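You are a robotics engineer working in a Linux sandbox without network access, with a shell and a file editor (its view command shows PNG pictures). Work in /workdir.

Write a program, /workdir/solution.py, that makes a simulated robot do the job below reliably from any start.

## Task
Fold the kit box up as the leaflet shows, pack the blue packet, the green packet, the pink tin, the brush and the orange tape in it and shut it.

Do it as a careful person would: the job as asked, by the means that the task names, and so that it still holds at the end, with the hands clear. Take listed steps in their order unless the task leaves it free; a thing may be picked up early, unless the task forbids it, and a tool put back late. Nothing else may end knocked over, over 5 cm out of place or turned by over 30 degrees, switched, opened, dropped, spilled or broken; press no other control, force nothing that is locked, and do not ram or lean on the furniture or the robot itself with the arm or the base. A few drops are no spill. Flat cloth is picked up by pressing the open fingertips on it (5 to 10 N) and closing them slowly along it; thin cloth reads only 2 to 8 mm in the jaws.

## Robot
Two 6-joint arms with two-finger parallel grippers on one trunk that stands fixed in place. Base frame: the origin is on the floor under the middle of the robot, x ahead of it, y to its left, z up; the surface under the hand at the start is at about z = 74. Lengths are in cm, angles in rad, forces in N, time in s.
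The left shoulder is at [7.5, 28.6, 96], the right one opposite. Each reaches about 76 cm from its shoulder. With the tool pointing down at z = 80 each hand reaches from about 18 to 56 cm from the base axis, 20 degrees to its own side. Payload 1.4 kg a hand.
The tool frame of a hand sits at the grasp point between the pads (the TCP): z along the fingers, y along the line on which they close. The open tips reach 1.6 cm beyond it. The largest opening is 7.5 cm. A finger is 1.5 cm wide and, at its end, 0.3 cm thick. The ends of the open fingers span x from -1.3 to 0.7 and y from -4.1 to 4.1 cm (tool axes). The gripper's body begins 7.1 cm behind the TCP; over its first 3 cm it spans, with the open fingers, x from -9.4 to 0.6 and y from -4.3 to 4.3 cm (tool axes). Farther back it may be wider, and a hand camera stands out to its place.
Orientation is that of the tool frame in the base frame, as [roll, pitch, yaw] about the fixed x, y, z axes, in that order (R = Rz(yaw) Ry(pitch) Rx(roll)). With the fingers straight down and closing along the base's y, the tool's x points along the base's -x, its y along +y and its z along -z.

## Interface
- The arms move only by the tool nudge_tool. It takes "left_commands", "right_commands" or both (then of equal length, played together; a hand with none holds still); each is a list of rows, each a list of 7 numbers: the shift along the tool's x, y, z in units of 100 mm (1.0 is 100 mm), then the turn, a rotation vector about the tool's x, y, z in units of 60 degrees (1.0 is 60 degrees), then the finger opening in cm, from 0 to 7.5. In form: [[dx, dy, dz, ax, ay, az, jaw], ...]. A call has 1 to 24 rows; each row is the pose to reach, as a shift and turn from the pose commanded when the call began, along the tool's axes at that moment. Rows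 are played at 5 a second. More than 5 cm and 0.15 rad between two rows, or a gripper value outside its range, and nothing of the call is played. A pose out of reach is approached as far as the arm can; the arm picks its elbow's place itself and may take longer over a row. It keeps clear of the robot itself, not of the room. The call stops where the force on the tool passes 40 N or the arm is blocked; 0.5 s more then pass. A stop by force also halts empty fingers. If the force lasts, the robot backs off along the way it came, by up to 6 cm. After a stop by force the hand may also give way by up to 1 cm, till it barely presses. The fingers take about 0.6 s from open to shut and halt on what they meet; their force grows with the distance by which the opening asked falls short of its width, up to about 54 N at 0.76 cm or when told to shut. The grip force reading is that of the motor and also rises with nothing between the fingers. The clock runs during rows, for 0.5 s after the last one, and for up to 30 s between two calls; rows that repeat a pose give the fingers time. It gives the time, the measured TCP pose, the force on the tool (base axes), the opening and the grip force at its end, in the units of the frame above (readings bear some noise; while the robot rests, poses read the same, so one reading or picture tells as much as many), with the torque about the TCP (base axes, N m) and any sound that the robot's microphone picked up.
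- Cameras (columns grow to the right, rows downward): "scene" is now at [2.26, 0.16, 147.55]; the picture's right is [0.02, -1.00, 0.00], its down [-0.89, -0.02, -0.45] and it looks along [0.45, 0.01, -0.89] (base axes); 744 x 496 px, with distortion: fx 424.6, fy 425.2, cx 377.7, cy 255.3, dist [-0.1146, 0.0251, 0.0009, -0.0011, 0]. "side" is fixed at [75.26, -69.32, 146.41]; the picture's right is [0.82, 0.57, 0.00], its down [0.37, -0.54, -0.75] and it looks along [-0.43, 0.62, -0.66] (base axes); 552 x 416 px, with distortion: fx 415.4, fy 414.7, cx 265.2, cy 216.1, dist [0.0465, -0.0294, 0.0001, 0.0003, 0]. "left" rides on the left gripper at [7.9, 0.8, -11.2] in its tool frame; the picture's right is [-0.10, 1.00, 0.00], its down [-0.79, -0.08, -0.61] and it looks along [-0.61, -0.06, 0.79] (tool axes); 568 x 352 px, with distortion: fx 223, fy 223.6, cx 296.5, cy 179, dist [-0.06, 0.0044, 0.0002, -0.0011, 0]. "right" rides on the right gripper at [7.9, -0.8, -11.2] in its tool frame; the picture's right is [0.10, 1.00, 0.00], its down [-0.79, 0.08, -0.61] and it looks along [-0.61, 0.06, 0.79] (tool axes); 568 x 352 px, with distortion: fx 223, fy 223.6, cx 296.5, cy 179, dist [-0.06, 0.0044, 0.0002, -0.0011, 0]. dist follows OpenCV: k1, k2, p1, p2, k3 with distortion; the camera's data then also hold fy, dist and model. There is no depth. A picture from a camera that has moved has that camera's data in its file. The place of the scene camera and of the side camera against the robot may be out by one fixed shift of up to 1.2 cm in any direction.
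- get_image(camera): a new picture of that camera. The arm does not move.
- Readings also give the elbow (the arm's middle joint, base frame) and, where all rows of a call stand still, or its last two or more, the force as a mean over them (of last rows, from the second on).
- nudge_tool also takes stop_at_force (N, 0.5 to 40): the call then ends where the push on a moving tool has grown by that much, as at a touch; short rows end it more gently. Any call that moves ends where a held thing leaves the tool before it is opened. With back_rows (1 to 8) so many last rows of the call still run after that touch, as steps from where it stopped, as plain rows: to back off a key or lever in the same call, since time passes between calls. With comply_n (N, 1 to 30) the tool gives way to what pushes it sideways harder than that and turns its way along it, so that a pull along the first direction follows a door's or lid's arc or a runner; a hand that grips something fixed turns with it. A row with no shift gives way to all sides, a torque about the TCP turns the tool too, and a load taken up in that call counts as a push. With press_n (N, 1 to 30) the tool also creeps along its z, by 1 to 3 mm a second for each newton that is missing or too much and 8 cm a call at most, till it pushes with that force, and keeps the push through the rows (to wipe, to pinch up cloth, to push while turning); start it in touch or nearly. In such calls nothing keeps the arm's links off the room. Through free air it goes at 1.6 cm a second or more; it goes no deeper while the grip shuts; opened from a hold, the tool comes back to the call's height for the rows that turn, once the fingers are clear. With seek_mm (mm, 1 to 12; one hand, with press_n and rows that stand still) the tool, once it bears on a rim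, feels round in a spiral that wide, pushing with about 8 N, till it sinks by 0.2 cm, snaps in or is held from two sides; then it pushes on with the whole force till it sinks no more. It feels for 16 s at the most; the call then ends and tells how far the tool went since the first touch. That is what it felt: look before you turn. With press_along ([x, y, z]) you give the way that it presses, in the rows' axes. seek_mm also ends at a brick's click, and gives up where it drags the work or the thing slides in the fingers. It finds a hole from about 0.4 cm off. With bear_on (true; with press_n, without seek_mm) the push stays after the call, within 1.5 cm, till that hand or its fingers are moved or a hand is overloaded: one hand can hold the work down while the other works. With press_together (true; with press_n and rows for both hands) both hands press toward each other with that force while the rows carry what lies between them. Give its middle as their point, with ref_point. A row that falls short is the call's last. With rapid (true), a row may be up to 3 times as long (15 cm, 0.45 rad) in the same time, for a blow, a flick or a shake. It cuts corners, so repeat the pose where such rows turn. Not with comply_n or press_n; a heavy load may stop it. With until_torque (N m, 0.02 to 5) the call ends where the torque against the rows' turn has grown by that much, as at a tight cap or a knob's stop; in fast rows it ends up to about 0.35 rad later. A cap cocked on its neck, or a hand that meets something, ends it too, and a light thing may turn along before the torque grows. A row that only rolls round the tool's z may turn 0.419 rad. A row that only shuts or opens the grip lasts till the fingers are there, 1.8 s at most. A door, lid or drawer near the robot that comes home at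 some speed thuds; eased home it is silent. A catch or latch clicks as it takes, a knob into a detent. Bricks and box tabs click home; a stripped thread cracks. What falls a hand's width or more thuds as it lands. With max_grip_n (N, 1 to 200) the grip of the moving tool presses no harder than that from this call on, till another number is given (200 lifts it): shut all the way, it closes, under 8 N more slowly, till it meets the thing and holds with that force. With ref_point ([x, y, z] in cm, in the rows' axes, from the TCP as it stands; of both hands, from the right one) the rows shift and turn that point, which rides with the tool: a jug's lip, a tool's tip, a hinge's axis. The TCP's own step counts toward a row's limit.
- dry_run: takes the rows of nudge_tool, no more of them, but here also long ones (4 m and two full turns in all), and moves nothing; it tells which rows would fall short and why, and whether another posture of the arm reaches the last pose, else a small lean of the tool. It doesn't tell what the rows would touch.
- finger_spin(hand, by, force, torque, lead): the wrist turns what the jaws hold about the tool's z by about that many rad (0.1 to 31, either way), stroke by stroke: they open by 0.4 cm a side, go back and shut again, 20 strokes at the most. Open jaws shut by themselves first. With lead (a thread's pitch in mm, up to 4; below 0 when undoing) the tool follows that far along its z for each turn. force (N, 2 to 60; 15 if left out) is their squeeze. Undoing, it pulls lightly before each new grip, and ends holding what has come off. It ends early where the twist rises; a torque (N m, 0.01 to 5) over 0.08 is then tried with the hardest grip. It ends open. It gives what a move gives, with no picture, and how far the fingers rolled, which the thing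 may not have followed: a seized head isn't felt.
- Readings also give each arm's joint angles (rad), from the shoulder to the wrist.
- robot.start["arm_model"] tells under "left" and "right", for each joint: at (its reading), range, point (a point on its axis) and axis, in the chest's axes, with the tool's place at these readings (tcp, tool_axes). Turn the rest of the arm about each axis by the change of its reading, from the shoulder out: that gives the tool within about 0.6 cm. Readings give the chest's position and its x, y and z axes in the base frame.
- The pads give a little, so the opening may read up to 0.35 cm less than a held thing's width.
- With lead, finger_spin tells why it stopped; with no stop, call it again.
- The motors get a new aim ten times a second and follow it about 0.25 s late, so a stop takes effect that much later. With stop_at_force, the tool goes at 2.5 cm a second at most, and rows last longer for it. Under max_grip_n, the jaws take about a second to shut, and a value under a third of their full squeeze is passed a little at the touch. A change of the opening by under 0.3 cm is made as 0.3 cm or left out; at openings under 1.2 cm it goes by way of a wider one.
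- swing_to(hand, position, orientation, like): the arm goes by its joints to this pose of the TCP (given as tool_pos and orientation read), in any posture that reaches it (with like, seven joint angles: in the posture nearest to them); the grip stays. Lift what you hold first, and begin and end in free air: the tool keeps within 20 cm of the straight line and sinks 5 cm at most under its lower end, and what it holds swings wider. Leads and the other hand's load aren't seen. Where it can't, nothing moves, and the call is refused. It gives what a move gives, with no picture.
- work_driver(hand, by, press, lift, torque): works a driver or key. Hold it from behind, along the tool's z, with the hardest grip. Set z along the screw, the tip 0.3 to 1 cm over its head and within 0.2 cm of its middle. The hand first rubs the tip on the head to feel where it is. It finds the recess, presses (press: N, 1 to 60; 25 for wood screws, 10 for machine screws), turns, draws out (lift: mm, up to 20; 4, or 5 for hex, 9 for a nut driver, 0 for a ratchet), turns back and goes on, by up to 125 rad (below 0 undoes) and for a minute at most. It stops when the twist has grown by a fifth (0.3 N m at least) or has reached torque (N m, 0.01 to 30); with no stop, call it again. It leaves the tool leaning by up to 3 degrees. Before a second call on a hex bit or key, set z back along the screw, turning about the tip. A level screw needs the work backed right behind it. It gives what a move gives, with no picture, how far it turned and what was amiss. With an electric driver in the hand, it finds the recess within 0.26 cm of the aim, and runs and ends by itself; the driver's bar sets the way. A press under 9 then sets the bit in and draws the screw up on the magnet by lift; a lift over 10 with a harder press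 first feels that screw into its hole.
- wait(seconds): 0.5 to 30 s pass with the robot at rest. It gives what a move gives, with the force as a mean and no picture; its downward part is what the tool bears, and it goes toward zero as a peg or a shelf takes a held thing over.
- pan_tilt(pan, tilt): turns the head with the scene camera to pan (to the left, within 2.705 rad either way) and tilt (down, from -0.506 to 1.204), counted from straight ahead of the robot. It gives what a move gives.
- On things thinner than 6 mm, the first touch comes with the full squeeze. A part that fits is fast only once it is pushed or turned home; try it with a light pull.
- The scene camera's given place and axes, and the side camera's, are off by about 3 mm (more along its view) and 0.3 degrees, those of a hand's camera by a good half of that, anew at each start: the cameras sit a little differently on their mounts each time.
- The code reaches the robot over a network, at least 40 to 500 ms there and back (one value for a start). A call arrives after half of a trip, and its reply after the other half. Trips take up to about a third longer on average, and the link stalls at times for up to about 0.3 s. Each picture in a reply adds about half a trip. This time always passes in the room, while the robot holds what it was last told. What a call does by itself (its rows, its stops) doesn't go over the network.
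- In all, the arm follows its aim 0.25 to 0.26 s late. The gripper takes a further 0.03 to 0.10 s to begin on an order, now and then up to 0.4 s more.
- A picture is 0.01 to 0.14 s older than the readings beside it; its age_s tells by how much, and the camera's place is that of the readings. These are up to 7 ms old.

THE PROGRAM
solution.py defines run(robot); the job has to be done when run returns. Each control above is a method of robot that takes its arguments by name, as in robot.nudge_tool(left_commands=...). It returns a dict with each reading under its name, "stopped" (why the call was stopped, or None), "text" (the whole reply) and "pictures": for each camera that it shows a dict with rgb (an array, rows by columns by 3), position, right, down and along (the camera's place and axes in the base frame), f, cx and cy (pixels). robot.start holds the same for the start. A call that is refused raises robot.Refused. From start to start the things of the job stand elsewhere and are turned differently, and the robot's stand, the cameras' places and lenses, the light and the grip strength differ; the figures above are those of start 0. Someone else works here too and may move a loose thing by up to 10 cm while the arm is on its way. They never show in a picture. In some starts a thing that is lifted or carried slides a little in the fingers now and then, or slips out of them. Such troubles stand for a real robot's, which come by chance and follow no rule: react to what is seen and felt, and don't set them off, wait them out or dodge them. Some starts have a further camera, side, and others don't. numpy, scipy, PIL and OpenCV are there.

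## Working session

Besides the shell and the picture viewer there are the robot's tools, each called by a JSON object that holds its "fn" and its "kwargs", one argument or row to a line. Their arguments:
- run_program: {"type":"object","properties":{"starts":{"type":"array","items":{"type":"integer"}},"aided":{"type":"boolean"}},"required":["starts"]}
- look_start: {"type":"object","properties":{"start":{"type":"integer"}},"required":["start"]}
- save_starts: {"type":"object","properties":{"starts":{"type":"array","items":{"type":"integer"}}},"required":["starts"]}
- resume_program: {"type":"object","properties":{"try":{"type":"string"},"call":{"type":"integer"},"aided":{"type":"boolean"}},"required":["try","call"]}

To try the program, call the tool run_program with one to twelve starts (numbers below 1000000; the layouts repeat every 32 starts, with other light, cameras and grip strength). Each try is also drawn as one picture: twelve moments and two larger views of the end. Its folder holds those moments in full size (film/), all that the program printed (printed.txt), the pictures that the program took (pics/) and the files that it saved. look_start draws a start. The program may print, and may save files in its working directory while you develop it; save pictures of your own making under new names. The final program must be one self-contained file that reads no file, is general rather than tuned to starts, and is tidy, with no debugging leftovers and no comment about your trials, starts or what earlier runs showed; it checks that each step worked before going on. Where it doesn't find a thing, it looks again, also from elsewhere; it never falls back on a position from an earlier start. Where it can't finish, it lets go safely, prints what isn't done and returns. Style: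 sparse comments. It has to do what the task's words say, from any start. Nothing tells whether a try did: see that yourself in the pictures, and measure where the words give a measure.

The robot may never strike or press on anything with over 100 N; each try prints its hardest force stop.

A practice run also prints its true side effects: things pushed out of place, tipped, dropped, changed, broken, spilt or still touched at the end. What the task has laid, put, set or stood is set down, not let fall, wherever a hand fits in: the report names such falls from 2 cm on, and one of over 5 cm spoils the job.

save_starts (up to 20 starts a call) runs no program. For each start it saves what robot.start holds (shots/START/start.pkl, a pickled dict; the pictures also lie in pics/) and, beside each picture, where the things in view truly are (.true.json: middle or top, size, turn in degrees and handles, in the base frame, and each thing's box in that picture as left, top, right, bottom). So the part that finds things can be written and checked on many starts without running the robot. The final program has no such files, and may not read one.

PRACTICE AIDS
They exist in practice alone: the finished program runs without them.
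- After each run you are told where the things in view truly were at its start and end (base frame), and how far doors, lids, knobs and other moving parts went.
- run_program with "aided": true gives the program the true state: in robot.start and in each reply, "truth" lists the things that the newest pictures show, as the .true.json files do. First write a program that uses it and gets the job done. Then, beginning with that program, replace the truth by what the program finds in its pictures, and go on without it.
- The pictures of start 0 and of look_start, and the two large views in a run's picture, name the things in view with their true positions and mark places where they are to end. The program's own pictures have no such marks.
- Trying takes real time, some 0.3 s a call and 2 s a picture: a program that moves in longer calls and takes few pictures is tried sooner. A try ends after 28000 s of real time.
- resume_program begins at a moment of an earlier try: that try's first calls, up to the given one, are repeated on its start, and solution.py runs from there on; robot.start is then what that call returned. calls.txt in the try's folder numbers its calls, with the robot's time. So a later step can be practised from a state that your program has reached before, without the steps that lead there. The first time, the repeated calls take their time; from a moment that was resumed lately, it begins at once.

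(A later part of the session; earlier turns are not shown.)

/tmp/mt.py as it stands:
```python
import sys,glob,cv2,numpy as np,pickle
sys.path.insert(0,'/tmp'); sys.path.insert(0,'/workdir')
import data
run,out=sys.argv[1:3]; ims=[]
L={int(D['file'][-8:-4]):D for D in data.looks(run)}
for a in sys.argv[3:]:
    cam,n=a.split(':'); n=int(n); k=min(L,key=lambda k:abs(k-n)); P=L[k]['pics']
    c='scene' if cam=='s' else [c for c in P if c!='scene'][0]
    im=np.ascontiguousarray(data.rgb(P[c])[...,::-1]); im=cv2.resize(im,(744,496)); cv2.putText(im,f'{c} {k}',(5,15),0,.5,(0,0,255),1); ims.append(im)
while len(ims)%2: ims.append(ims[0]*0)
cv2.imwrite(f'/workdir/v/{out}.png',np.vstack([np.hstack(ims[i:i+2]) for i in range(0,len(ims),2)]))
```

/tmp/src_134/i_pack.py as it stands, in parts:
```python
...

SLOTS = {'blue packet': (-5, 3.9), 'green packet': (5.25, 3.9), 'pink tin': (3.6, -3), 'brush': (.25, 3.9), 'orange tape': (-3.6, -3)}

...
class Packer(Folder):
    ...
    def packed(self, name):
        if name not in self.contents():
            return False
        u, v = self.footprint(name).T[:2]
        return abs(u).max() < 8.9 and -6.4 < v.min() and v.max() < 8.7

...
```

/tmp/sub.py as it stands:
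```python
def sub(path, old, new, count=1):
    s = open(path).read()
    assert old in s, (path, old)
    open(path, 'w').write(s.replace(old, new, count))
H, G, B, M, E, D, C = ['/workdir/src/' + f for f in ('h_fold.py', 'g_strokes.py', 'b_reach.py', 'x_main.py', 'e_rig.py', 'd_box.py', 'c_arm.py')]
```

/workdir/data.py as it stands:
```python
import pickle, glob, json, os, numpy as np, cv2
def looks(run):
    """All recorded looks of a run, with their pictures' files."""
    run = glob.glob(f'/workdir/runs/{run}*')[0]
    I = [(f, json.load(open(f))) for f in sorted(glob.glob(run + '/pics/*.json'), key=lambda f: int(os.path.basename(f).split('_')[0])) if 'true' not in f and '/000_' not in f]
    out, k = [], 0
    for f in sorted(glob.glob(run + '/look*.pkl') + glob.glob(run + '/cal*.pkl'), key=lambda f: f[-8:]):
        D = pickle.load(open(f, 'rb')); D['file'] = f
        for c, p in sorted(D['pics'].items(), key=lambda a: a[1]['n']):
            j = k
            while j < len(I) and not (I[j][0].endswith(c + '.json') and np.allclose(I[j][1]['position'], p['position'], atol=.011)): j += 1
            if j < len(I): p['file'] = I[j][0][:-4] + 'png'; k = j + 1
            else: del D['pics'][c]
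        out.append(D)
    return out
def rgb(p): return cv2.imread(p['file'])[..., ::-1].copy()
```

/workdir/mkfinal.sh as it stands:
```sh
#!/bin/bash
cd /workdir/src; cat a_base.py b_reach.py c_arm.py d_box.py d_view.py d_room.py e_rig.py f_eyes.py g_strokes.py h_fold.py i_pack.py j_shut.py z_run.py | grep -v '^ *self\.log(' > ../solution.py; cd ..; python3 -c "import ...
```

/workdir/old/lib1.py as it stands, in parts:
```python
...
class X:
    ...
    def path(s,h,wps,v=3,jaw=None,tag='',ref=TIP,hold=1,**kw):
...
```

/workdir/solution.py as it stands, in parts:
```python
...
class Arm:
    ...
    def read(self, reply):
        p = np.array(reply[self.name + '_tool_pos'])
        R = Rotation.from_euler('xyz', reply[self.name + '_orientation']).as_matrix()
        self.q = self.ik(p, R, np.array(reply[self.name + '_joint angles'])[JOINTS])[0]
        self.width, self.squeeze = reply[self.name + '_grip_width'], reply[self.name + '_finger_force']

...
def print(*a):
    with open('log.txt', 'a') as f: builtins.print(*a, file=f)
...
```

```bash
cd /workdir; python3 /tmp/mt.py 134_start86 a s:675 s:693 s:707 h:707 s:711 h:711; ls runs/134_start86/look0[67]* | tr '\n' ' '| sed 's/runs.134_start86.look//g'; sed -n 676,712p runs/134_start86/calls.txt | tr '\n' ';'; awk '$1>=676 && $1<=712' runs/134_start86/forces.txt | cut -c1-200
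```

```text
0601.pkl 0604.pkl 0615.pkl 0618.pkl 0626.pkl 0631.pkl 0634.pkl 0640.pkl 0645.pkl 0648.pkl 0655.pkl 0660.pkl 0664.pkl 0670.pkl 0675.pkl 0678.pkl 0684.pkl 0693.pkl 0696.pkl 0702.pkl 0707.pkl 0711.pkl 0715.pkl 0721.pkl 0727.pkl 0731.pkl 0740.pkl 0746.pkl 0763.pkl 0766.pkl 0776.pkl 676 1320.9 s nudge_tool;677 1320.9 s get_image;678 1321.2 s get_image;679 1324.0 s nudge_tool;680 1327.8 s nudge_tool;681 1330.0 s nudge_tool;682 1334.0 s nudge_tool;683 1334.0 s get_image;684 1334.2 s get_image;685 1337.7 s nudge_tool;686 1338.6 s nudge_tool;687 1339.6 s nudge_tool;688 1341.0 s nudge_tool;689 1343.3 s nudge_tool;690 1344.1 s swing_to;691 1344.9 s swing_to;692 1349.7 s nudge_tool;693 1349.8 s get_image;694 1354.7 s nudge_tool;695 1354.8 s get_image;696 1355.0 s get_image;697 1357.8 s nudge_tool;698 1361.4 s nudge_tool;699 1363.6 s nudge_tool;700 1365.0 s nudge_tool;701 1365.1 s get_image;702 1365.3 s get_image;703 1368.3 s nudge_tool;704 1369.9 s nudge_tool;705 1372.0 s nudge_tool;706 1372.1 s get_image;707 1372.3 s get_image;708 1378.5 s nudge_tool;709 1379.7 s nudge_tool;710 1379.8 s get_image;711 1380.0 s get_image;712 1381.6 s wait;
```

View /workdir/v/a.png

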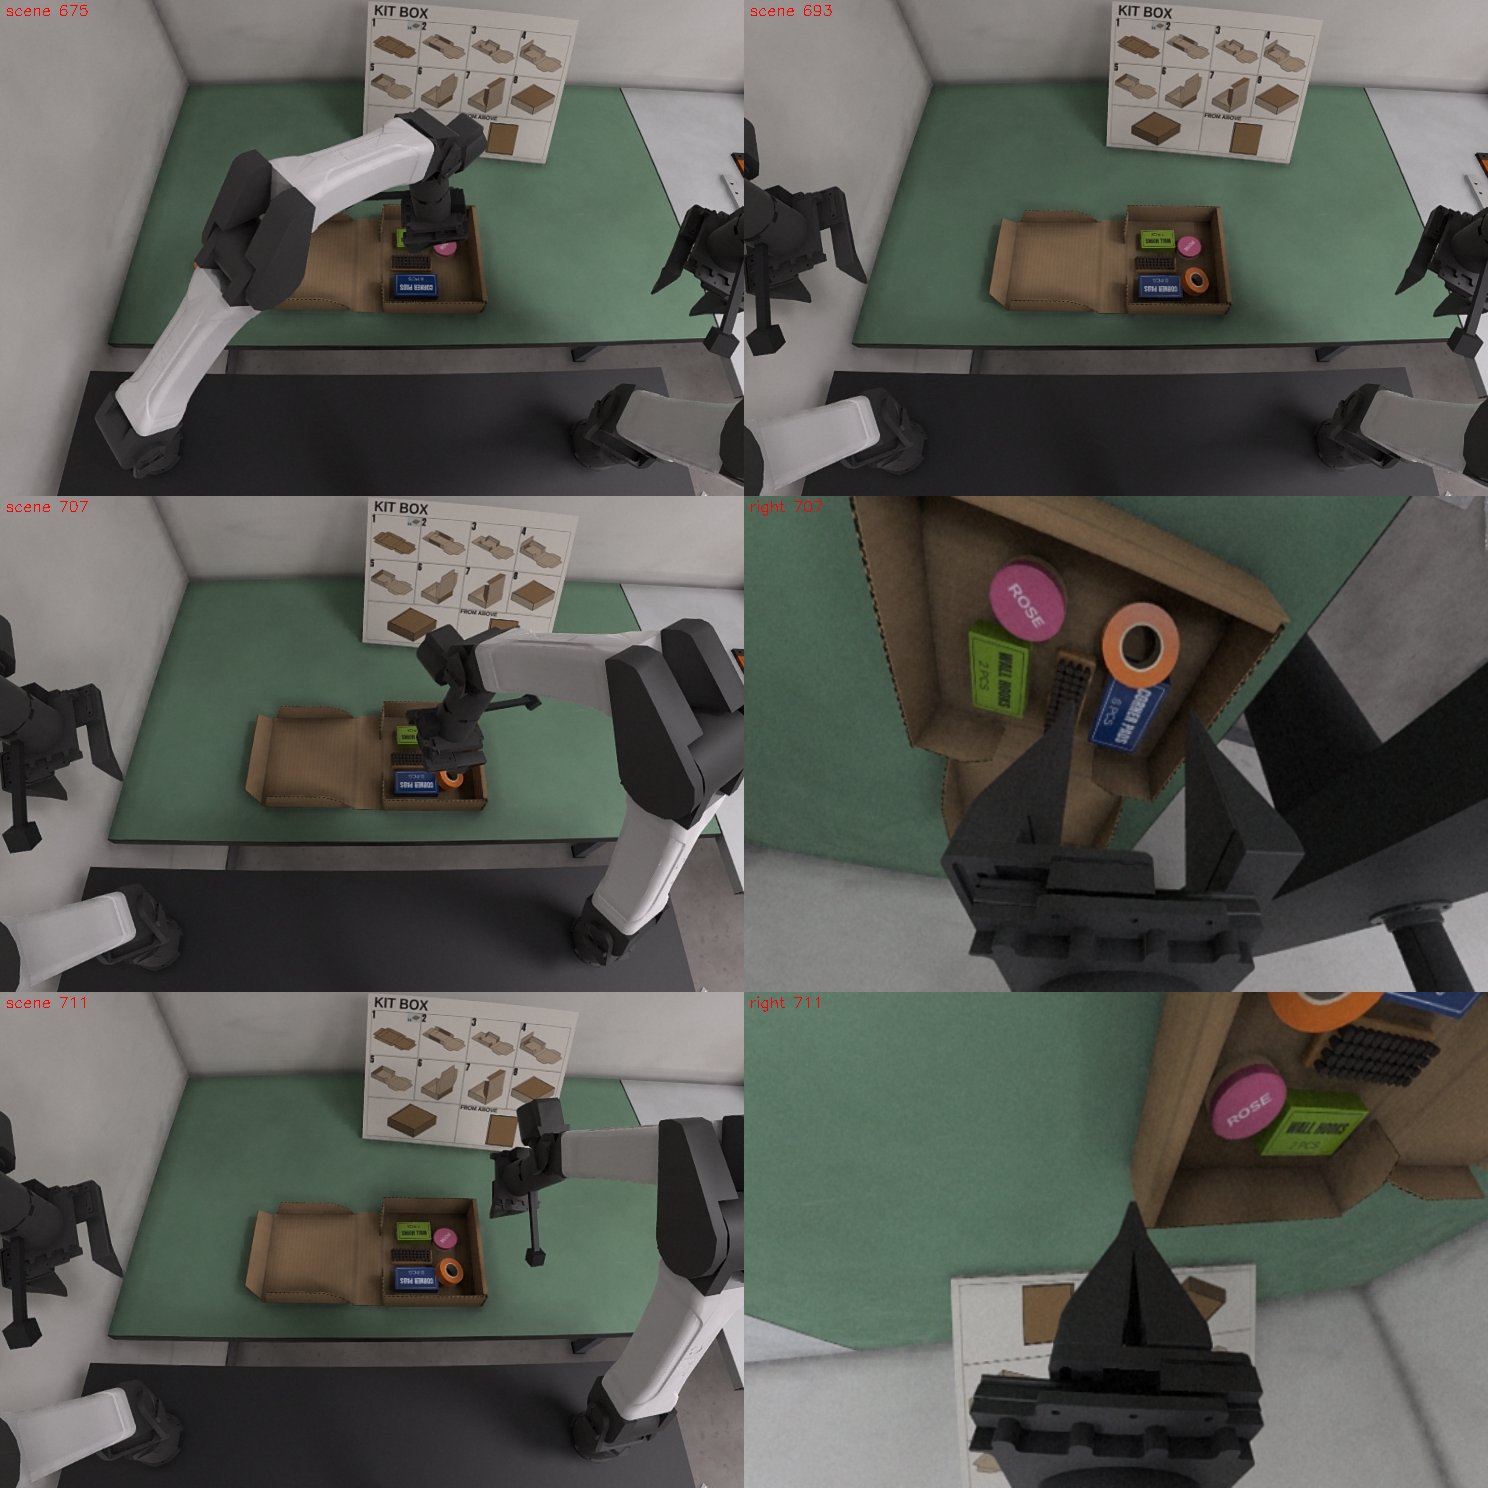

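```bash
cd /workdir; python3 - <<'E'
import sys; sys.path.append('/tmp')
from sub import *
P='/workdir/src/i_pack.py'
sub(P,"SLOTS = {'blue packet': (-5, 3.9), 'green packet': (5.25, 3.9), 'pink tin': (3.6, -3), 'brush': (.25, 3.9), 'orange tape': (-3.6, -3)}","SLOTS = {'blue packet': (-5, 4.1), 'green packet': (5.25, 4), 'pink tin': (3.6, -3.2), 'brush': (.25, 4), 'orange tape': (-3.6, -3.3)}")
sub(P,"-6.4 < v.min() and v.max() < 8.7","-6.8 < v.min() and v.max() < 8.8")
E
cat src/j_shut.py src/z_run.py; sed -n 1,30p src/a_base.py; sed -n 1,30p src/d_room.py | grep -n ITEMS -A3 | head -8
```

```text
# ---------------------------------------------------------------- shutting

class Job(Packer):
    """Raises the lid and shuts it, its flap tucked in behind the front wall."""

    def slope(self):
        return self.box.angle['back'] + self.box.angle['lid']

    def lift_lid(self, clasp, hand):
        plan = self.plan(lift_stroke(self.box), family('back'), clasp.arm.balls(), [hand])
        plan, keys = self.bring(plan, lambda: lift_stroke(self.box))
        self.move(plan.arm, keys[:2])
        if self.grip(plan.arm, 0, 10, hold=4) < .08:
            raise Trouble('missed the wing')
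        self.move(plan.arm, keys[2:8])
        self.move(plan.arm, keys[8:], max_grip_n=200)
        self.expect('back', self.box.angle['back'] + 9, 9)
        self.expect('lid', self.box.angle['lid'] + 4, 6)
        self.look(hand)
        self.log('lifted', plan)

    def raise_lid(self):
        lid, wall, ajar = family('back'), family('front') + EARS[2:], Box(self.box.pose)
        ajar.angle.update(back=max(15., self.box.angle['back']), lid=self.box.angle['lid'])
        self.suit(lift_stroke(self.box), push_stroke(ajar), clasp_stroke(ajar))
        push, clasp = self.partners(lambda: push_stroke(ajar), lid, lambda: clasp_stroke(ajar), wall, True)
        clasp, holding = self.approach(lambda: clasp_stroke(self.box), wall, clasp, push.balls()[:1], [clasp.hand])
        self.move(clasp.arm, holding[:2])
        if self.grip(clasp.arm, 0, 14, hold=4) < .08:
            raise Trouble('missed the front wall')
        self.move(clasp.arm, holding[2:4])
        for attempt in range(3):
            if lid_end(self.box)[2] < 3.5:
                self.lift_lid(clasp, push.hand)
        if lid_end(self.box)[2] < 3:
            raise Trouble('the lid lies flat')
        push, keys = self.bring(self.plan(push_stroke(self.box), lid, clasp.balls(), [push.hand], True), lambda: push_stroke(self.box))
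        holding = self.again(clasp, clasp_stroke(self.box))
        self.move(push.arm, keys[:3])
        self.move(push.arm, keys[3:9])
        self.move(clasp.arm, holding[2:3])
        self.move(clasp.arm, [key(holding[2][0] + .6 * placement(self.box.pose)[0][:, 1], holding[2][1], 2.1), holding[8]], step=1.)
        self.move(push.arm, keys[9:10])
        self.move(clasp.arm, holding[10:])
        self.move(push.arm, keys[10:11])
        self.room.items = {}
        self.expect('back', 89, 2)
        self.expect('lid', 57, 6)
        self.look(clasp.hand)
        self.log('over', push)
        if self.slope() < 130:
            raise Trouble('the lid has fallen back')
        self.cap(clasp.arm, push.arm, keys[11:])

    def cap(self, arm, other, away=()):
        start, flap, v = self.slope() - 88, self.box.angle['flap'], placement(self.box.pose)[0][:, 1]

        def make():
            return cap_stroke(start, flap)

        there = other.balls()
        cap = self.choose(make().moved(*placement(self.box.pose)), None, [there] * 3 + [there + 99] * 9, [arm.name], True)
        self.last = cap
        self.travel(arm, cap.keys[0])
        self.move(arm, cap.keys[1:3], step=1.)
        if away:
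            self.move(other, away)
        prop = self.plan(prop_stroke(), NAMES, cap.balls(), [other.name])
        self.travel(other, prop.keys[0])
        self.expect('lid', max(start + 2, 64), 3)
        self.glance(other.name)
        self.log('took', cap)
        propping = self.again(prop, prop_stroke())
        self.move(other, propping[:4], step=1.)
        self.box.pose[:2] += (self.box.local(other.pose()[0])[1] - 9.7) * v[:2]
        keys, bias = self.again(cap, make()), np.zeros(3)
        for i in range(3, 8):
            bias = self.settle(arm, keys[i], bias, vec(3, 3, 1))
            self.log('cap', prop, i, bias, self.box.local(arm.pose()[0])[1:], self.box.local(keys[i][0])[1:])
        self.move(arm, keys[8:11], step=1.)
        self.move(arm, keys[11:])
        self.move(other, propping[4:])
        self.expect('back', 87, 4)
        self.expect('lid', 92, 15)
        self.expect('flap', 85, 20)
        self.review()
        self.log('shut', None)

    def shut(self, enough=172):
        def step():
            self.release()
            if self.slope() < 130:
                if self.failures:
                    self.press_home()
                return self.raise_lid()
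            cap = cap_stroke(self.slope() - 88, self.box.angle['flap'])
            self.suit(cap, prop_stroke())
            plan = self.plan(cap)
            self.park(self.arms[OTHER[plan.hand]], plan.balls())
            self.cap(plan.arm, self.arms[OTHER[plan.hand]])
        self.persist('shutting the lid', lambda: self.slope() > enough, step, 6, ['back', 'lid', 'flap'])

    def leave(self):
        for again in range(3):
            try:
                for arm in self.arms.values():
                    self.withdraw(arm)
                return self.stand_back()
            except self.troubles as trouble:
                print(f'standing back: {trouble}')

    def finish(self):
        self.shut()
        self.attempt('pressing the tabs home', self.press_home)
        self.doubt.update(back=WIDE, lid=WIDE)
        self.attempt('looking the box over', self.review)
        self.shut(170)


def run(robot):
    job = Job(robot)
    steps = {'finding the blank': job.find_blank, 'checking the hands against the cameras': job.calibrate,
             'standing the sides up': job.fold_sides, 'turning the ears in': job.fold_ears,
             'rolling the front wall over': job.fold_front, "folding the lid's wings and flap": job.fold_lid,
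             'packing': job.pack_all, 'shutting the lid': job.finish}
    try:
        for what, step in list(steps.items()):
            step()
            del steps[what]
        print('The box is folded, packed and shut.')
    except job.troubles as trouble:
        print(f'Stopped: {trouble}. Not done: {"; ".join(steps)}.')
    finally:
        job.leave()
import re

import numpy as np
import cv2
from scipy.spatial import ConvexHull
from scipy.spatial.transform import Rotation

DEG = np.pi / 180
EX, EY, EZ = np.eye(3)
HANDS = ('left', 'right')
OTHER = dict(left='right', right='left')
TABLE = 74.
TIP = np.array([0.05, 0., 1.6])


class Trouble(Exception):
    """A step that did not work."""


class Cramped(Trouble):
    """A step that the arms cannot do with the box where it is."""


def vec(*a):
    return np.array(a, float)


def norm(v):
    return np.linalg.norm(v, axis=-1)

5:ITEMS = {'blue packet': (8., 4.5, 1.8, (-.3, .45)), 'green packet': (6.5, 4., 1.8, (-.26, -1.)), 'pink tin': (4.6, 4.6, .5, (.6, .3)),
6-         'brush': (8., 3., 1.8, (.12, -.2)), 'orange tape': (5., 5., 1.8, (.52, -.6))}
7-CELL, LEVEL = .25, TABLE + .9
8-CHART = np.stack(np.meshgrid(np.arange(10, 112, CELL), np.arange(-76, 76, CELL), 0., indexing='ij'), -1)[:, :, 0]
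```

```bash
cd /workdir; cat src/f_eyes.py
```

```text
# ---------------------------------------------------------------- watching the box

MOUNT = np.r_[[.13] * 3, [.17 * DEG] * 3]
UNKNOWN = np.r_[[DEG] * 6, [.6] * 3, [.3 * DEG] * 3, [2 * DEG] * 6, MOUNT, [2 * DEG] * 6, MOUNT]
UNSTEADY = np.r_[vec(.1, .1, .1, .3, .3, .3) * DEG, MOUNT / 6]
GROUPS = [['side+'], ['side-'], ['front', 'top', 'inner'], ['back', 'lid'], ['wing+'], ['wing-'], ['flap']] + [[n] for n in NAMES if 'ear' in n]
FIXED, WIDE = .1, 35.                                    # degrees of doubt about a crease that cannot move, or after a mishap


def limits(name):
    return -50 if 'ear' in name else -10 if name in ('back', 'lid') else -2, 94 if name == 'back' else 114


class Eyes(Rig):
    """Keeps the box's pose and angles, and the errors of the cameras and joints, fitted to the pictures."""

    def __init__(self, robot):
        super().__init__(robot)
        self.tally = {camera: np.zeros((160, 160)) for camera in CAMERAS}
        self.error, self.spread = np.zeros(36), np.diag(UNKNOWN ** 2)
        self.doubt, self.unsure, self.pressed = dict.fromkeys(PANELS, FIXED), set(), set()

    def view(self, camera, reply=None):
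        reply = reply or self.robot.get_image(camera=camera)
        picture, self.clicked = reply['pictures'][camera], self.clicked or 'click' in reply.get('text', '')
        return View(camera, picture, self.arms, self.tally[camera], self.error.reshape(3, 12)[CAMERAS.index(camera)])

    def expect(self, name, angle, doubt=15.):
        self.box.angle[name], self.doubt[name] = angle, doubt
        self.unsure.discard(name)

    def probes(self, view):
        """Points that should look like card (1) or not (-1), on the panels whose angles are sure."""
        sure = ~KIN[[self.doubt[name] > (3 if name in ('back', 'lid') else 8) for name in NAMES]].any(0)
        outline = Outline(view, self.box.pose, self.box.angles(), np.flatnonzero(sure[OWNER])[::2])
        point, normal, free = outline.point[0], outline.normal[0], outline.free[0]
        points = [point[~free][::2]] + [point[free] + k * normal[free] for k in (-.3, -1.2, .3, 1.2)]
        return np.vstack(points), np.repeat((.6, 1, 1, -1, -1), [len(p) for p in points])

    def locate(self, views, shift):
        """Search for the box's pose within about so many cm; gives how well the best one fits."""
        probes = [(view, self.box.local(points), signs) for view in views for points, signs in [self.probes(view)]]
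        spread, old = shift * vec(1, 1, .04), self.box.pose

        def score(poses):
            return sum(view.likeness(placed(points, poses), 0) @ signs for view, points, signs in probes) - dot(*[(poses - old) / spread] * 2)

        crowd = old + spread * self.random.normal(size=(int(150 * shift), 3))
        self.box.pose, best = search(score, np.vstack([old, crowd]), spread * .8 / shift ** .5, self.random)
        return best

    def align(self, view):
        """A first guess of the errors of a hand that is not calibrated yet."""
        (points, signs), own = self.probes(view), np.repeat(CAMERAS, 12) == view.camera
        root = np.linalg.cholesky(self.spread[own][:, own])

        def score(draws):
            twist = draws @ (view.twists @ root).T
            return view.likeness((points - view.C - twist[:, None, :3]) @ rotv(twist[:, 3:]) + view.C, 0) @ signs - dot(draws, draws) / 2

        return own * np.tile(root @ search(score, self.random.normal(size=(600, 12)), .5, self.random, 8)[0], 3)

    def scan(self, views, group, expected):
        """Try other angles for a group of creases; gives how far that changed them."""
        index, doubt = [NAMES.index(name) for name in group], np.array([self.doubt[name] for name in group])
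        old, chosen = self.box.angles(), np.flatnonzero(KIN[index[0]][OWNER])[::2]
        low, high = np.array([limits(name) for name in group]).T

        def score(values):
            angles = np.repeat(old, len(values), 0)
            angles[:, index] = values
            far = dot(*[(values - expected[index]) / np.maximum(doubt, 4)] * 2)
            return (sum(Outline(view, self.box.pose, angles, chosen).support(2 if view.arm else 1) for view in views)
                    - 4 * np.log(1 + far / 2) - 99 * ((values < low) | (values > high)).any(1))

        if len(group) == 1:
            crowd, rounds = np.arange(low[0], high[0], 3.)[:, None], 1
        else:
            draws = self.random.normal(size=(300 if doubt.max() > 5 else 60, len(group)))
            draws[::2] *= 2.5
            crowd, rounds = np.clip(expected[index] + np.clip(doubt, 3, 20) * draws, low, high), 3
            if doubt.min() >= WIDE:
                crowd = np.vstack([crowd, self.random.uniform(low, high, (900, len(group)))])
        best = search(score, np.vstack([old[0, index], crowd]), 3., self.random, rounds)[0]
        self.box.angle.update(zip(group, best))
        return abs(best - old[0, index]).max()

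    def refine(self, views, angles, guess):
        """Fit everything to the edges; also gives the share of the box's contour that is seen where it should be."""
        n, noise = len(NAMES), np.zeros(12 * len(views))
        x, mean = np.r_[self.box.pose, guess, self.box.angles()[0], noise], np.r_[self.box.pose, self.error, angles, noise]
        doubt = np.maximum(list(self.doubt.values()), np.minimum(abs(self.box.angles()[0] - angles), 10))
        known = np.diag(np.r_[.7, .7, .03, UNKNOWN, doubt, np.tile(UNSTEADY, len(views))] ** -2.)
        known[3:39, 3:39] = np.linalg.inv(self.spread)
        for reach in (5, 4, 3, 2):
            angles, rows = x[None, 39:39 + n], []
            R, t = (a[0] for a in stacked_frames(x[:3], angles))
            axes, creases = turned(R, [p.axis for p in PANELS.values()]), turned(R, [p.crease for p in PANELS.values()]) + t
            for k, view in enumerate(views):
                lasting, passing = 3 + 12 * CAMERAS.index(view.camera) + np.arange(12), 39 + n + 12 * k + np.arange(12)
                view.place(x[lasting] + x[passing])
                outline = Outline(view, x[:3], angles)
                (offset, clarity), point, normal = outline.offsets(reach + 2 * bool(view.arm)), outline.point[0], outline.normal[0]
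                J, contour = np.zeros((len(point), len(x))), outline.free[0] & ~HINGED
                J[:, :3] = np.c_[normal[:, :2], cross(point - vec(*x[:2], 0), normal)[:, 2]]
                J[:, lasting] = J[:, passing] = -np.c_[normal, cross(point - view.C, normal)] @ view.twists
                J[:, 40:39 + n] = (dot(cross(axes, point[:, None] - creases), normal[:, None]) * KIN.T[OWNER])[:, 1:] * DEG
                sigma = np.hypot(outline.scale[0], np.where(contour, .06, .13))
                rows.append((J / sigma[:, None], offset / sigma, clarity, contour))
            J, offset, clarity, contour = (np.concatenate(a) for a in zip(*rows))
            step = np.zeros(len(x))
            for width in np.maximum(reach / vec(1.5, 2.5, 3.5), 1.2):
                weight = .4 * np.clip(clarity, 0, 1.5) * (clarity > .15) / (1 + ((offset - J @ step) / width) ** 2) ** 2
                total = known + J.T @ (J * weight[:, None])
                step = np.linalg.solve(total, J.T @ (weight * offset) - known @ (x - mean))
            x = x + step
        seen = contour & (abs(clarity) > .3)
        return x, np.linalg.inv(total), ((clarity > .3) & (abs(offset - J @ step) < 2))[seen].sum() / (seen.sum() + 5)

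    def fit(self, views, shift, learn=False):
        """Update the box, and if wanted the errors, from pictures; gives whether they agree with the result."""
        pose, angles, guess = self.box.pose, self.box.angles()[0], self.error
        self.locate(views[:1] if learn else views, shift)
        for view in views[1:] if learn else ():
            guess = guess + self.align(view)
        free = [name for name in NAMES if self.doubt[name] > FIXED]
        for again in range(3):
            groups = [[name for name in group if name in free] for group in GROUPS]
            change = max([self.scan(views, group, angles) for group in groups if group], default=0)
            if again and change < 7:
                break
            x, spread, share = self.refine(views, angles, guess)
            self.box.pose = x[:3]
            self.box.angle.update({name: x[39 + NAMES.index(name)] for name in free})
        self.log('share', None, share)
        if share < .6:
            self.box.pose, self.box.angle = pose, dict(zip(NAMES, angles))
            return False
        for name in free:
            i = 39 + NAMES.index(name)
            self.box.angle[name], self.doubt[name] = np.clip(x[i], *limits(name)), spread[i, i] ** .5 + FIXED
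        if learn:
            self.error, self.spread = x[3:39], spread[3:39, 3:39]
            for arm, error in zip(self.arms.values(), self.error.reshape(3, 12)[1:, :6]):
                arm.way, arm.offset = arm.way + error - arm.offset, error
        return True

    def glance(self, hand=None, shift=1.5, learn=False):
        """Look with the head and a hand; gives whether the box was made out."""
        self.doubt = {name: WIDE if name in self.unsure else np.hypot(doubt, 1.5 * (doubt > FIXED)) for name, doubt in self.doubt.items()}
        self.views = [self.view(camera) for camera in ('scene', hand) if camera]
        if not (self.fit(self.views, shift, learn) or self.fit(self.views, 7, learn)):
            return False
        self.room.items.update(self.room.spot(self.views[0], self.box, self.random))
        return True

    def look(self, hand=None, shift=1.5):
        if not self.glance(hand, shift):
            raise Trouble('the box is not seen where it should be')

    def viewpoint(self, arm, target, tilt=.3, roll=0.):
        """Take a hand to about the target, its camera looking outward from there."""
        shoulder = vec(6, 30 * arm.side, target[2])
        out, (back, up, share) = unit(target - shoulder), grid((0, 3, 6, 10, 15), (0, 3, 7), (1, .5))
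        R = rotv(cross(out, EZ) * tilt) @ spin(EZ, roll * share * arm.side) @ frame(-EZ, -out)
        stroke = Stroke([key(target - along(back, out) + along(up, EZ), R, 3.)], (back + up) / 4 - share)
        self.begin(self.choose(stroke, self.obstacles(), hands=[arm.name]))

    def stand_back(self):
        for arm in sorted(self.arms.values(), key=lambda arm: -arm.planned()[0][2]):
            self.park(arm)

    def review(self):
        """Look from wherever it takes to make out the box again."""
        self.stand_back()
        if self.glance(shift=6):
            return
        self.doubt = {name: WIDE if doubt > FIXED else doubt for name, doubt in self.doubt.items()}
        for arm in self.arms.values():
            self.viewpoint(arm, vec(self.box.pose[0] - 6, self.box.pose[1] + 10 * arm.side, TABLE + 18))
            if self.glance(arm.name, 4):
                return

    def find_blank(self):
        self.room.survey(self.view('scene', self.robot.start), self.random)
        self.stand_back()
        for pan, tilt in ((0, 1.07), (0, .9), (.3, 1.07), (-.3, 1.07)):
            self.robot.pan_tilt(pan=pan, tilt=tilt)
            view, guesses = self.view('scene'), []
            for x, y, yaw in zip(*grid([43], (-12, 12), (0, np.pi))):
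                self.box = Box((x, y, yaw))
                guesses.append((self.locate([view], 9), tuple(self.box.pose)))
            self.box = Box(max(guesses)[1])
            if self.room.survey(view, self.random) and self.glance(learn=True):
                return
        raise Trouble('the blank and the leaflet are not found')

    def calibrate(self):
        """Both hands look at the flat blank from several sides, which shows the errors of their joints."""
        for arm in self.arms.values():
            good = 0
            for x, y, z, tilt, roll in ((-4, 16, 16, .2, 0), (-6, 13, 12, .3, 1.1), (6, 14, 14, .6, -.9), (-8, 18, 10, 0, -.5),
                                        (-10, -3, 12, .3, .6), (-2, 3, 11, .5, -.4), (-8, 8, 18, .1, .3), (0, 10, 15, .3, -.2)):
                if good < 6:
                    try:
                        self.viewpoint(arm, self.box.world(8 * EY) + vec(x, y * arm.side, z), tilt, roll)
                        good += self.glance(arm.name, learn=True)
                    except self.troubles:
                        self.withdraw(arm)
            if good < 3:
                raise Trouble(f'the {arm.name} camera does not make out the blank')
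```

```bash
cd /workdir; python3 - <<'E'
import sys; sys.path.append('/tmp')
from sub import *
P='/workdir/src/i_pack.py'
sub(P,"SLOTS = {'blue packet': (-5, 4.1), 'green packet': (5.25, 4), 'pink tin': (3.6, -3.2), 'brush': (.25, 4), 'orange tape': (-3.6, -3.3)}","SLOTS = {'blue packet': (-5, 3.9), 'green packet': (5.25, 3.9), 'pink tin': (3.6, -3.1), 'brush': (.25, 3.9), 'orange tape': (-3.8, -3.4)}")
sub(P,"-6.8 < v.min() and v.max() < 8.8","-6.9 < v.min() and v.max() < 8.7")
E
./mkfinal.sh; wc solution.py; cat > /tmp/lint.py <<'E'
import ast,re,collections
src=open('/workdir/solution.py').read(); T=ast.parse(src)
names=collections.Counter(n.id for n in ast.walk(T) if isinstance(n,ast.Name) and isinstance(n.ctx,ast.Load))
attrs=collections.Counter(n.attr for n in ast.walk(T) if isinstance(n,ast.Attribute) and isinstance(n.ctx,ast.Load))
for f in ast.walk(T):
    if isinstance(f,ast.FunctionDef):
        if not names[f.name] and not attrs[f.name] and not f.name.startswith('__') and f.name!='run': print('unused function',f.name)
        st={n.id for n in ast.walk(f) if isinstance(n,ast.Name) and isinstance(n.ctx,ast.Store)}|{a.arg for a in f.args.args}
        ld={n.id for n in ast.walk(f) if isinstance(n,ast.Name) and isinstance(n.ctx,ast.Load)}
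        u=st-ld-{'self','again','attempt','_'}
        if u: print(f.name,'unused',u)
for n in T.body:
    if isinstance(n,ast.Assign):
        for x in ast.walk(n):
            if isinstance(x,ast.Name) and isinstance(x.ctx,ast.Store) and not names[x.id]: print('unused global',x.id)
for n in ast.walk(T):
    if isinstance(n,ast.Attribute) and isinstance(n.ctx,ast.Store) and not attrs[n.attr]: print('unused attr',n.attr)
print('long lines',[ (i+1,len(l)) for i,l in enumerate(src.split('\n')) if len(l)>150])
print('comments:'); [print('  ',l.strip()[:170]) for l in src.split('\n') if '#' in l and '-----' not in l]
E
python3 /tmp/lint.py
```

```text
  2265  15289 118170 solution.py
clasp_stroke unused {'box'}
place_stroke unused {'roll'}
survey unused {'count'}
evidence unused {'brush'}
spot unused {'k'}
seat unused {'rocking'}
carry unused {'jaw', 'moment'}
pack unused {'score'}
step unused {'score'}
unused attr squeeze
long lines [(1286, 193), (1375, 151), (1642, 158), (1999, 167)]
comments:
   # x, y, z, radius, share of the jaw's opening in y
   STIFF = vec(80, 80, 80, 10, 10, 10)                      # N m / rad
   FLEX = vec(.04, .04, .03, .42, .35, .35) * DEG           # rad / N m, beyond the encoders
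   BLOCKED = .165                                           # rad; a big joint that lags more counts as blocked
   # Box frame: u across, v from the front wall toward the lid, z up from the table.
   TONES = np.array([(0, 0), (.17, -.27), (-.24, -.15)])    # grey, card, table, as log(red / green), log(blue / green)
   # length, width, height of the coloured part, tone
   SHEET, SLOPE = (42.5, 31.5), 75 * DEG                    # the leaflet on its stand
   FIXED, WIDE = .1, 35.                                    # degrees of doubt about a crease that cannot move, or after a mishap
   CREASE = 35.                                             # N cm that a long crease resists with
   # With its sloping edge toward the crease, the finger comes up against the side early.
   pose -= (pose - was) @ ray / 2 * ray              # along its ray the hand's camera is no surer than the head's
```

```bash
cd /workdir; grep -n "clasp_stroke" src/*.py | cut -c1-190; sed -n '/^def clasp_stroke/,/^def cap_stroke/p' src/g_strokes.py; awk 'length>150 {print FILENAME": "FNR": "$0}' src/[a-j]_*.py | grep -v "self.log"; grep -n "count\|squeeze" src/[a-j]*.py | cut -c1-170
```

```text
src/g_strokes.py:286:def clasp_stroke(box):
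src/j_shut.py:26:        self.suit(lift_stroke(self.box), push_stroke(ajar), clasp_stroke(ajar))
src/j_shut.py:27:        push, clasp = self.partners(lambda: push_stroke(ajar), lid, lambda: clasp_stroke(ajar), wall, True)
src/j_shut.py:28:        clasp, holding = self.approach(lambda: clasp_stroke(self.box), wall, clasp, push.balls()[:1], [clasp.hand])
src/j_shut.py:39:        holding = self.again(clasp, clasp_stroke(self.box))
def clasp_stroke(box):
    """In step with the push: hold the front wall, then lean out of the flap's way, still backing the wall, and leave."""
    t, flip, rock = grid((-5, 0, 5), (1, -1), np.arange(-20, 21, 10))
    R = rolled(PANELS['front'], 0 * t, rock, flip)
    tip = vec(0, -8.8, 2.8) + along(t, EX)
    keys = [key(tip + 6 * EZ, R, 3.), key(tip, R, 3.), key(tip, R)] + [key(tip, R, 0, -12 * EZ, -50 * EX)] * 5
    lean = spin(EX, 30 * DEG)
    tip, R = vec(0, -9.1, 3.3) + along(t, EX) + 1.05 * lean @ EY, lean @ R
    keys += [key(tip, R, 2.1)] * 2 + [key(tip + 4 * lean @ EZ - EY, R, 2.1), key(tip + 5 * EZ - 7 * EY, R, 2.1)]
    return Stroke(keys, abs(t) / 15 + abs(rock) / 20, -1)


def cap_stroke(start, flap):
src/g_strokes.py: 39:         return key(crease - behind * panel.out - corner + lift * EZ, R, jaw, -press - along(pull, panel.out), moment * panel.axis - cross(corner, press + along(np.minimum(pull, 0), panel.out)))
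src/g_strokes.py: 128:     reach, flip, rock, end = grid((3.9, 4.5), (1, -1), (-14, -7, 0, 7, 14), [162 if start > -10 else 100] if coarse else (65, 100, 130, 150, 162, 170))
src/h_fold.py: 67:         strict, loose = (np.array([room.berth(box, poses - back * steps, skip) for back in (0, .33, .67)]) for skip in (contents + room.inland(10), contents))
src/i_pack.py: 39:     keys = [key(start + 7 * EZ - 4 * R[:, :, 2] * vec(1, 1, 0), R), key(start + 2.2 * EZ, R), key(start, R, 0, press), key(end, R, 0, along(2 - behind, pull) + press)]
src/c_arm.py:9:BLOCKED = .165                                           # rad; a big joint that lags more counts as blocked
src/c_arm.py:67:        self.width, self.squeeze = reply[self.name + '_grip_width'], reply[self.name + '_finger_force']
src/d_room.py:55:        count, labels, stats = cv2.connectedComponentsWithStats(self.bare)[:3]
src/g_strokes.py:185:    """One fingertip tips the inner wall over the ears, the other stands the front wall up; only then the first rolls it down, and both squeeze."""
src/h_fold.py:301:        self.log('tuck', plan, self.box.local(arm.pose()[0]), arm.width, arm.squeeze)
src/h_fold.py:312:        """Rock the squeezed wall till its tabs slide over the floor; then bear on it with the gripper's body and work the jaws."""
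```

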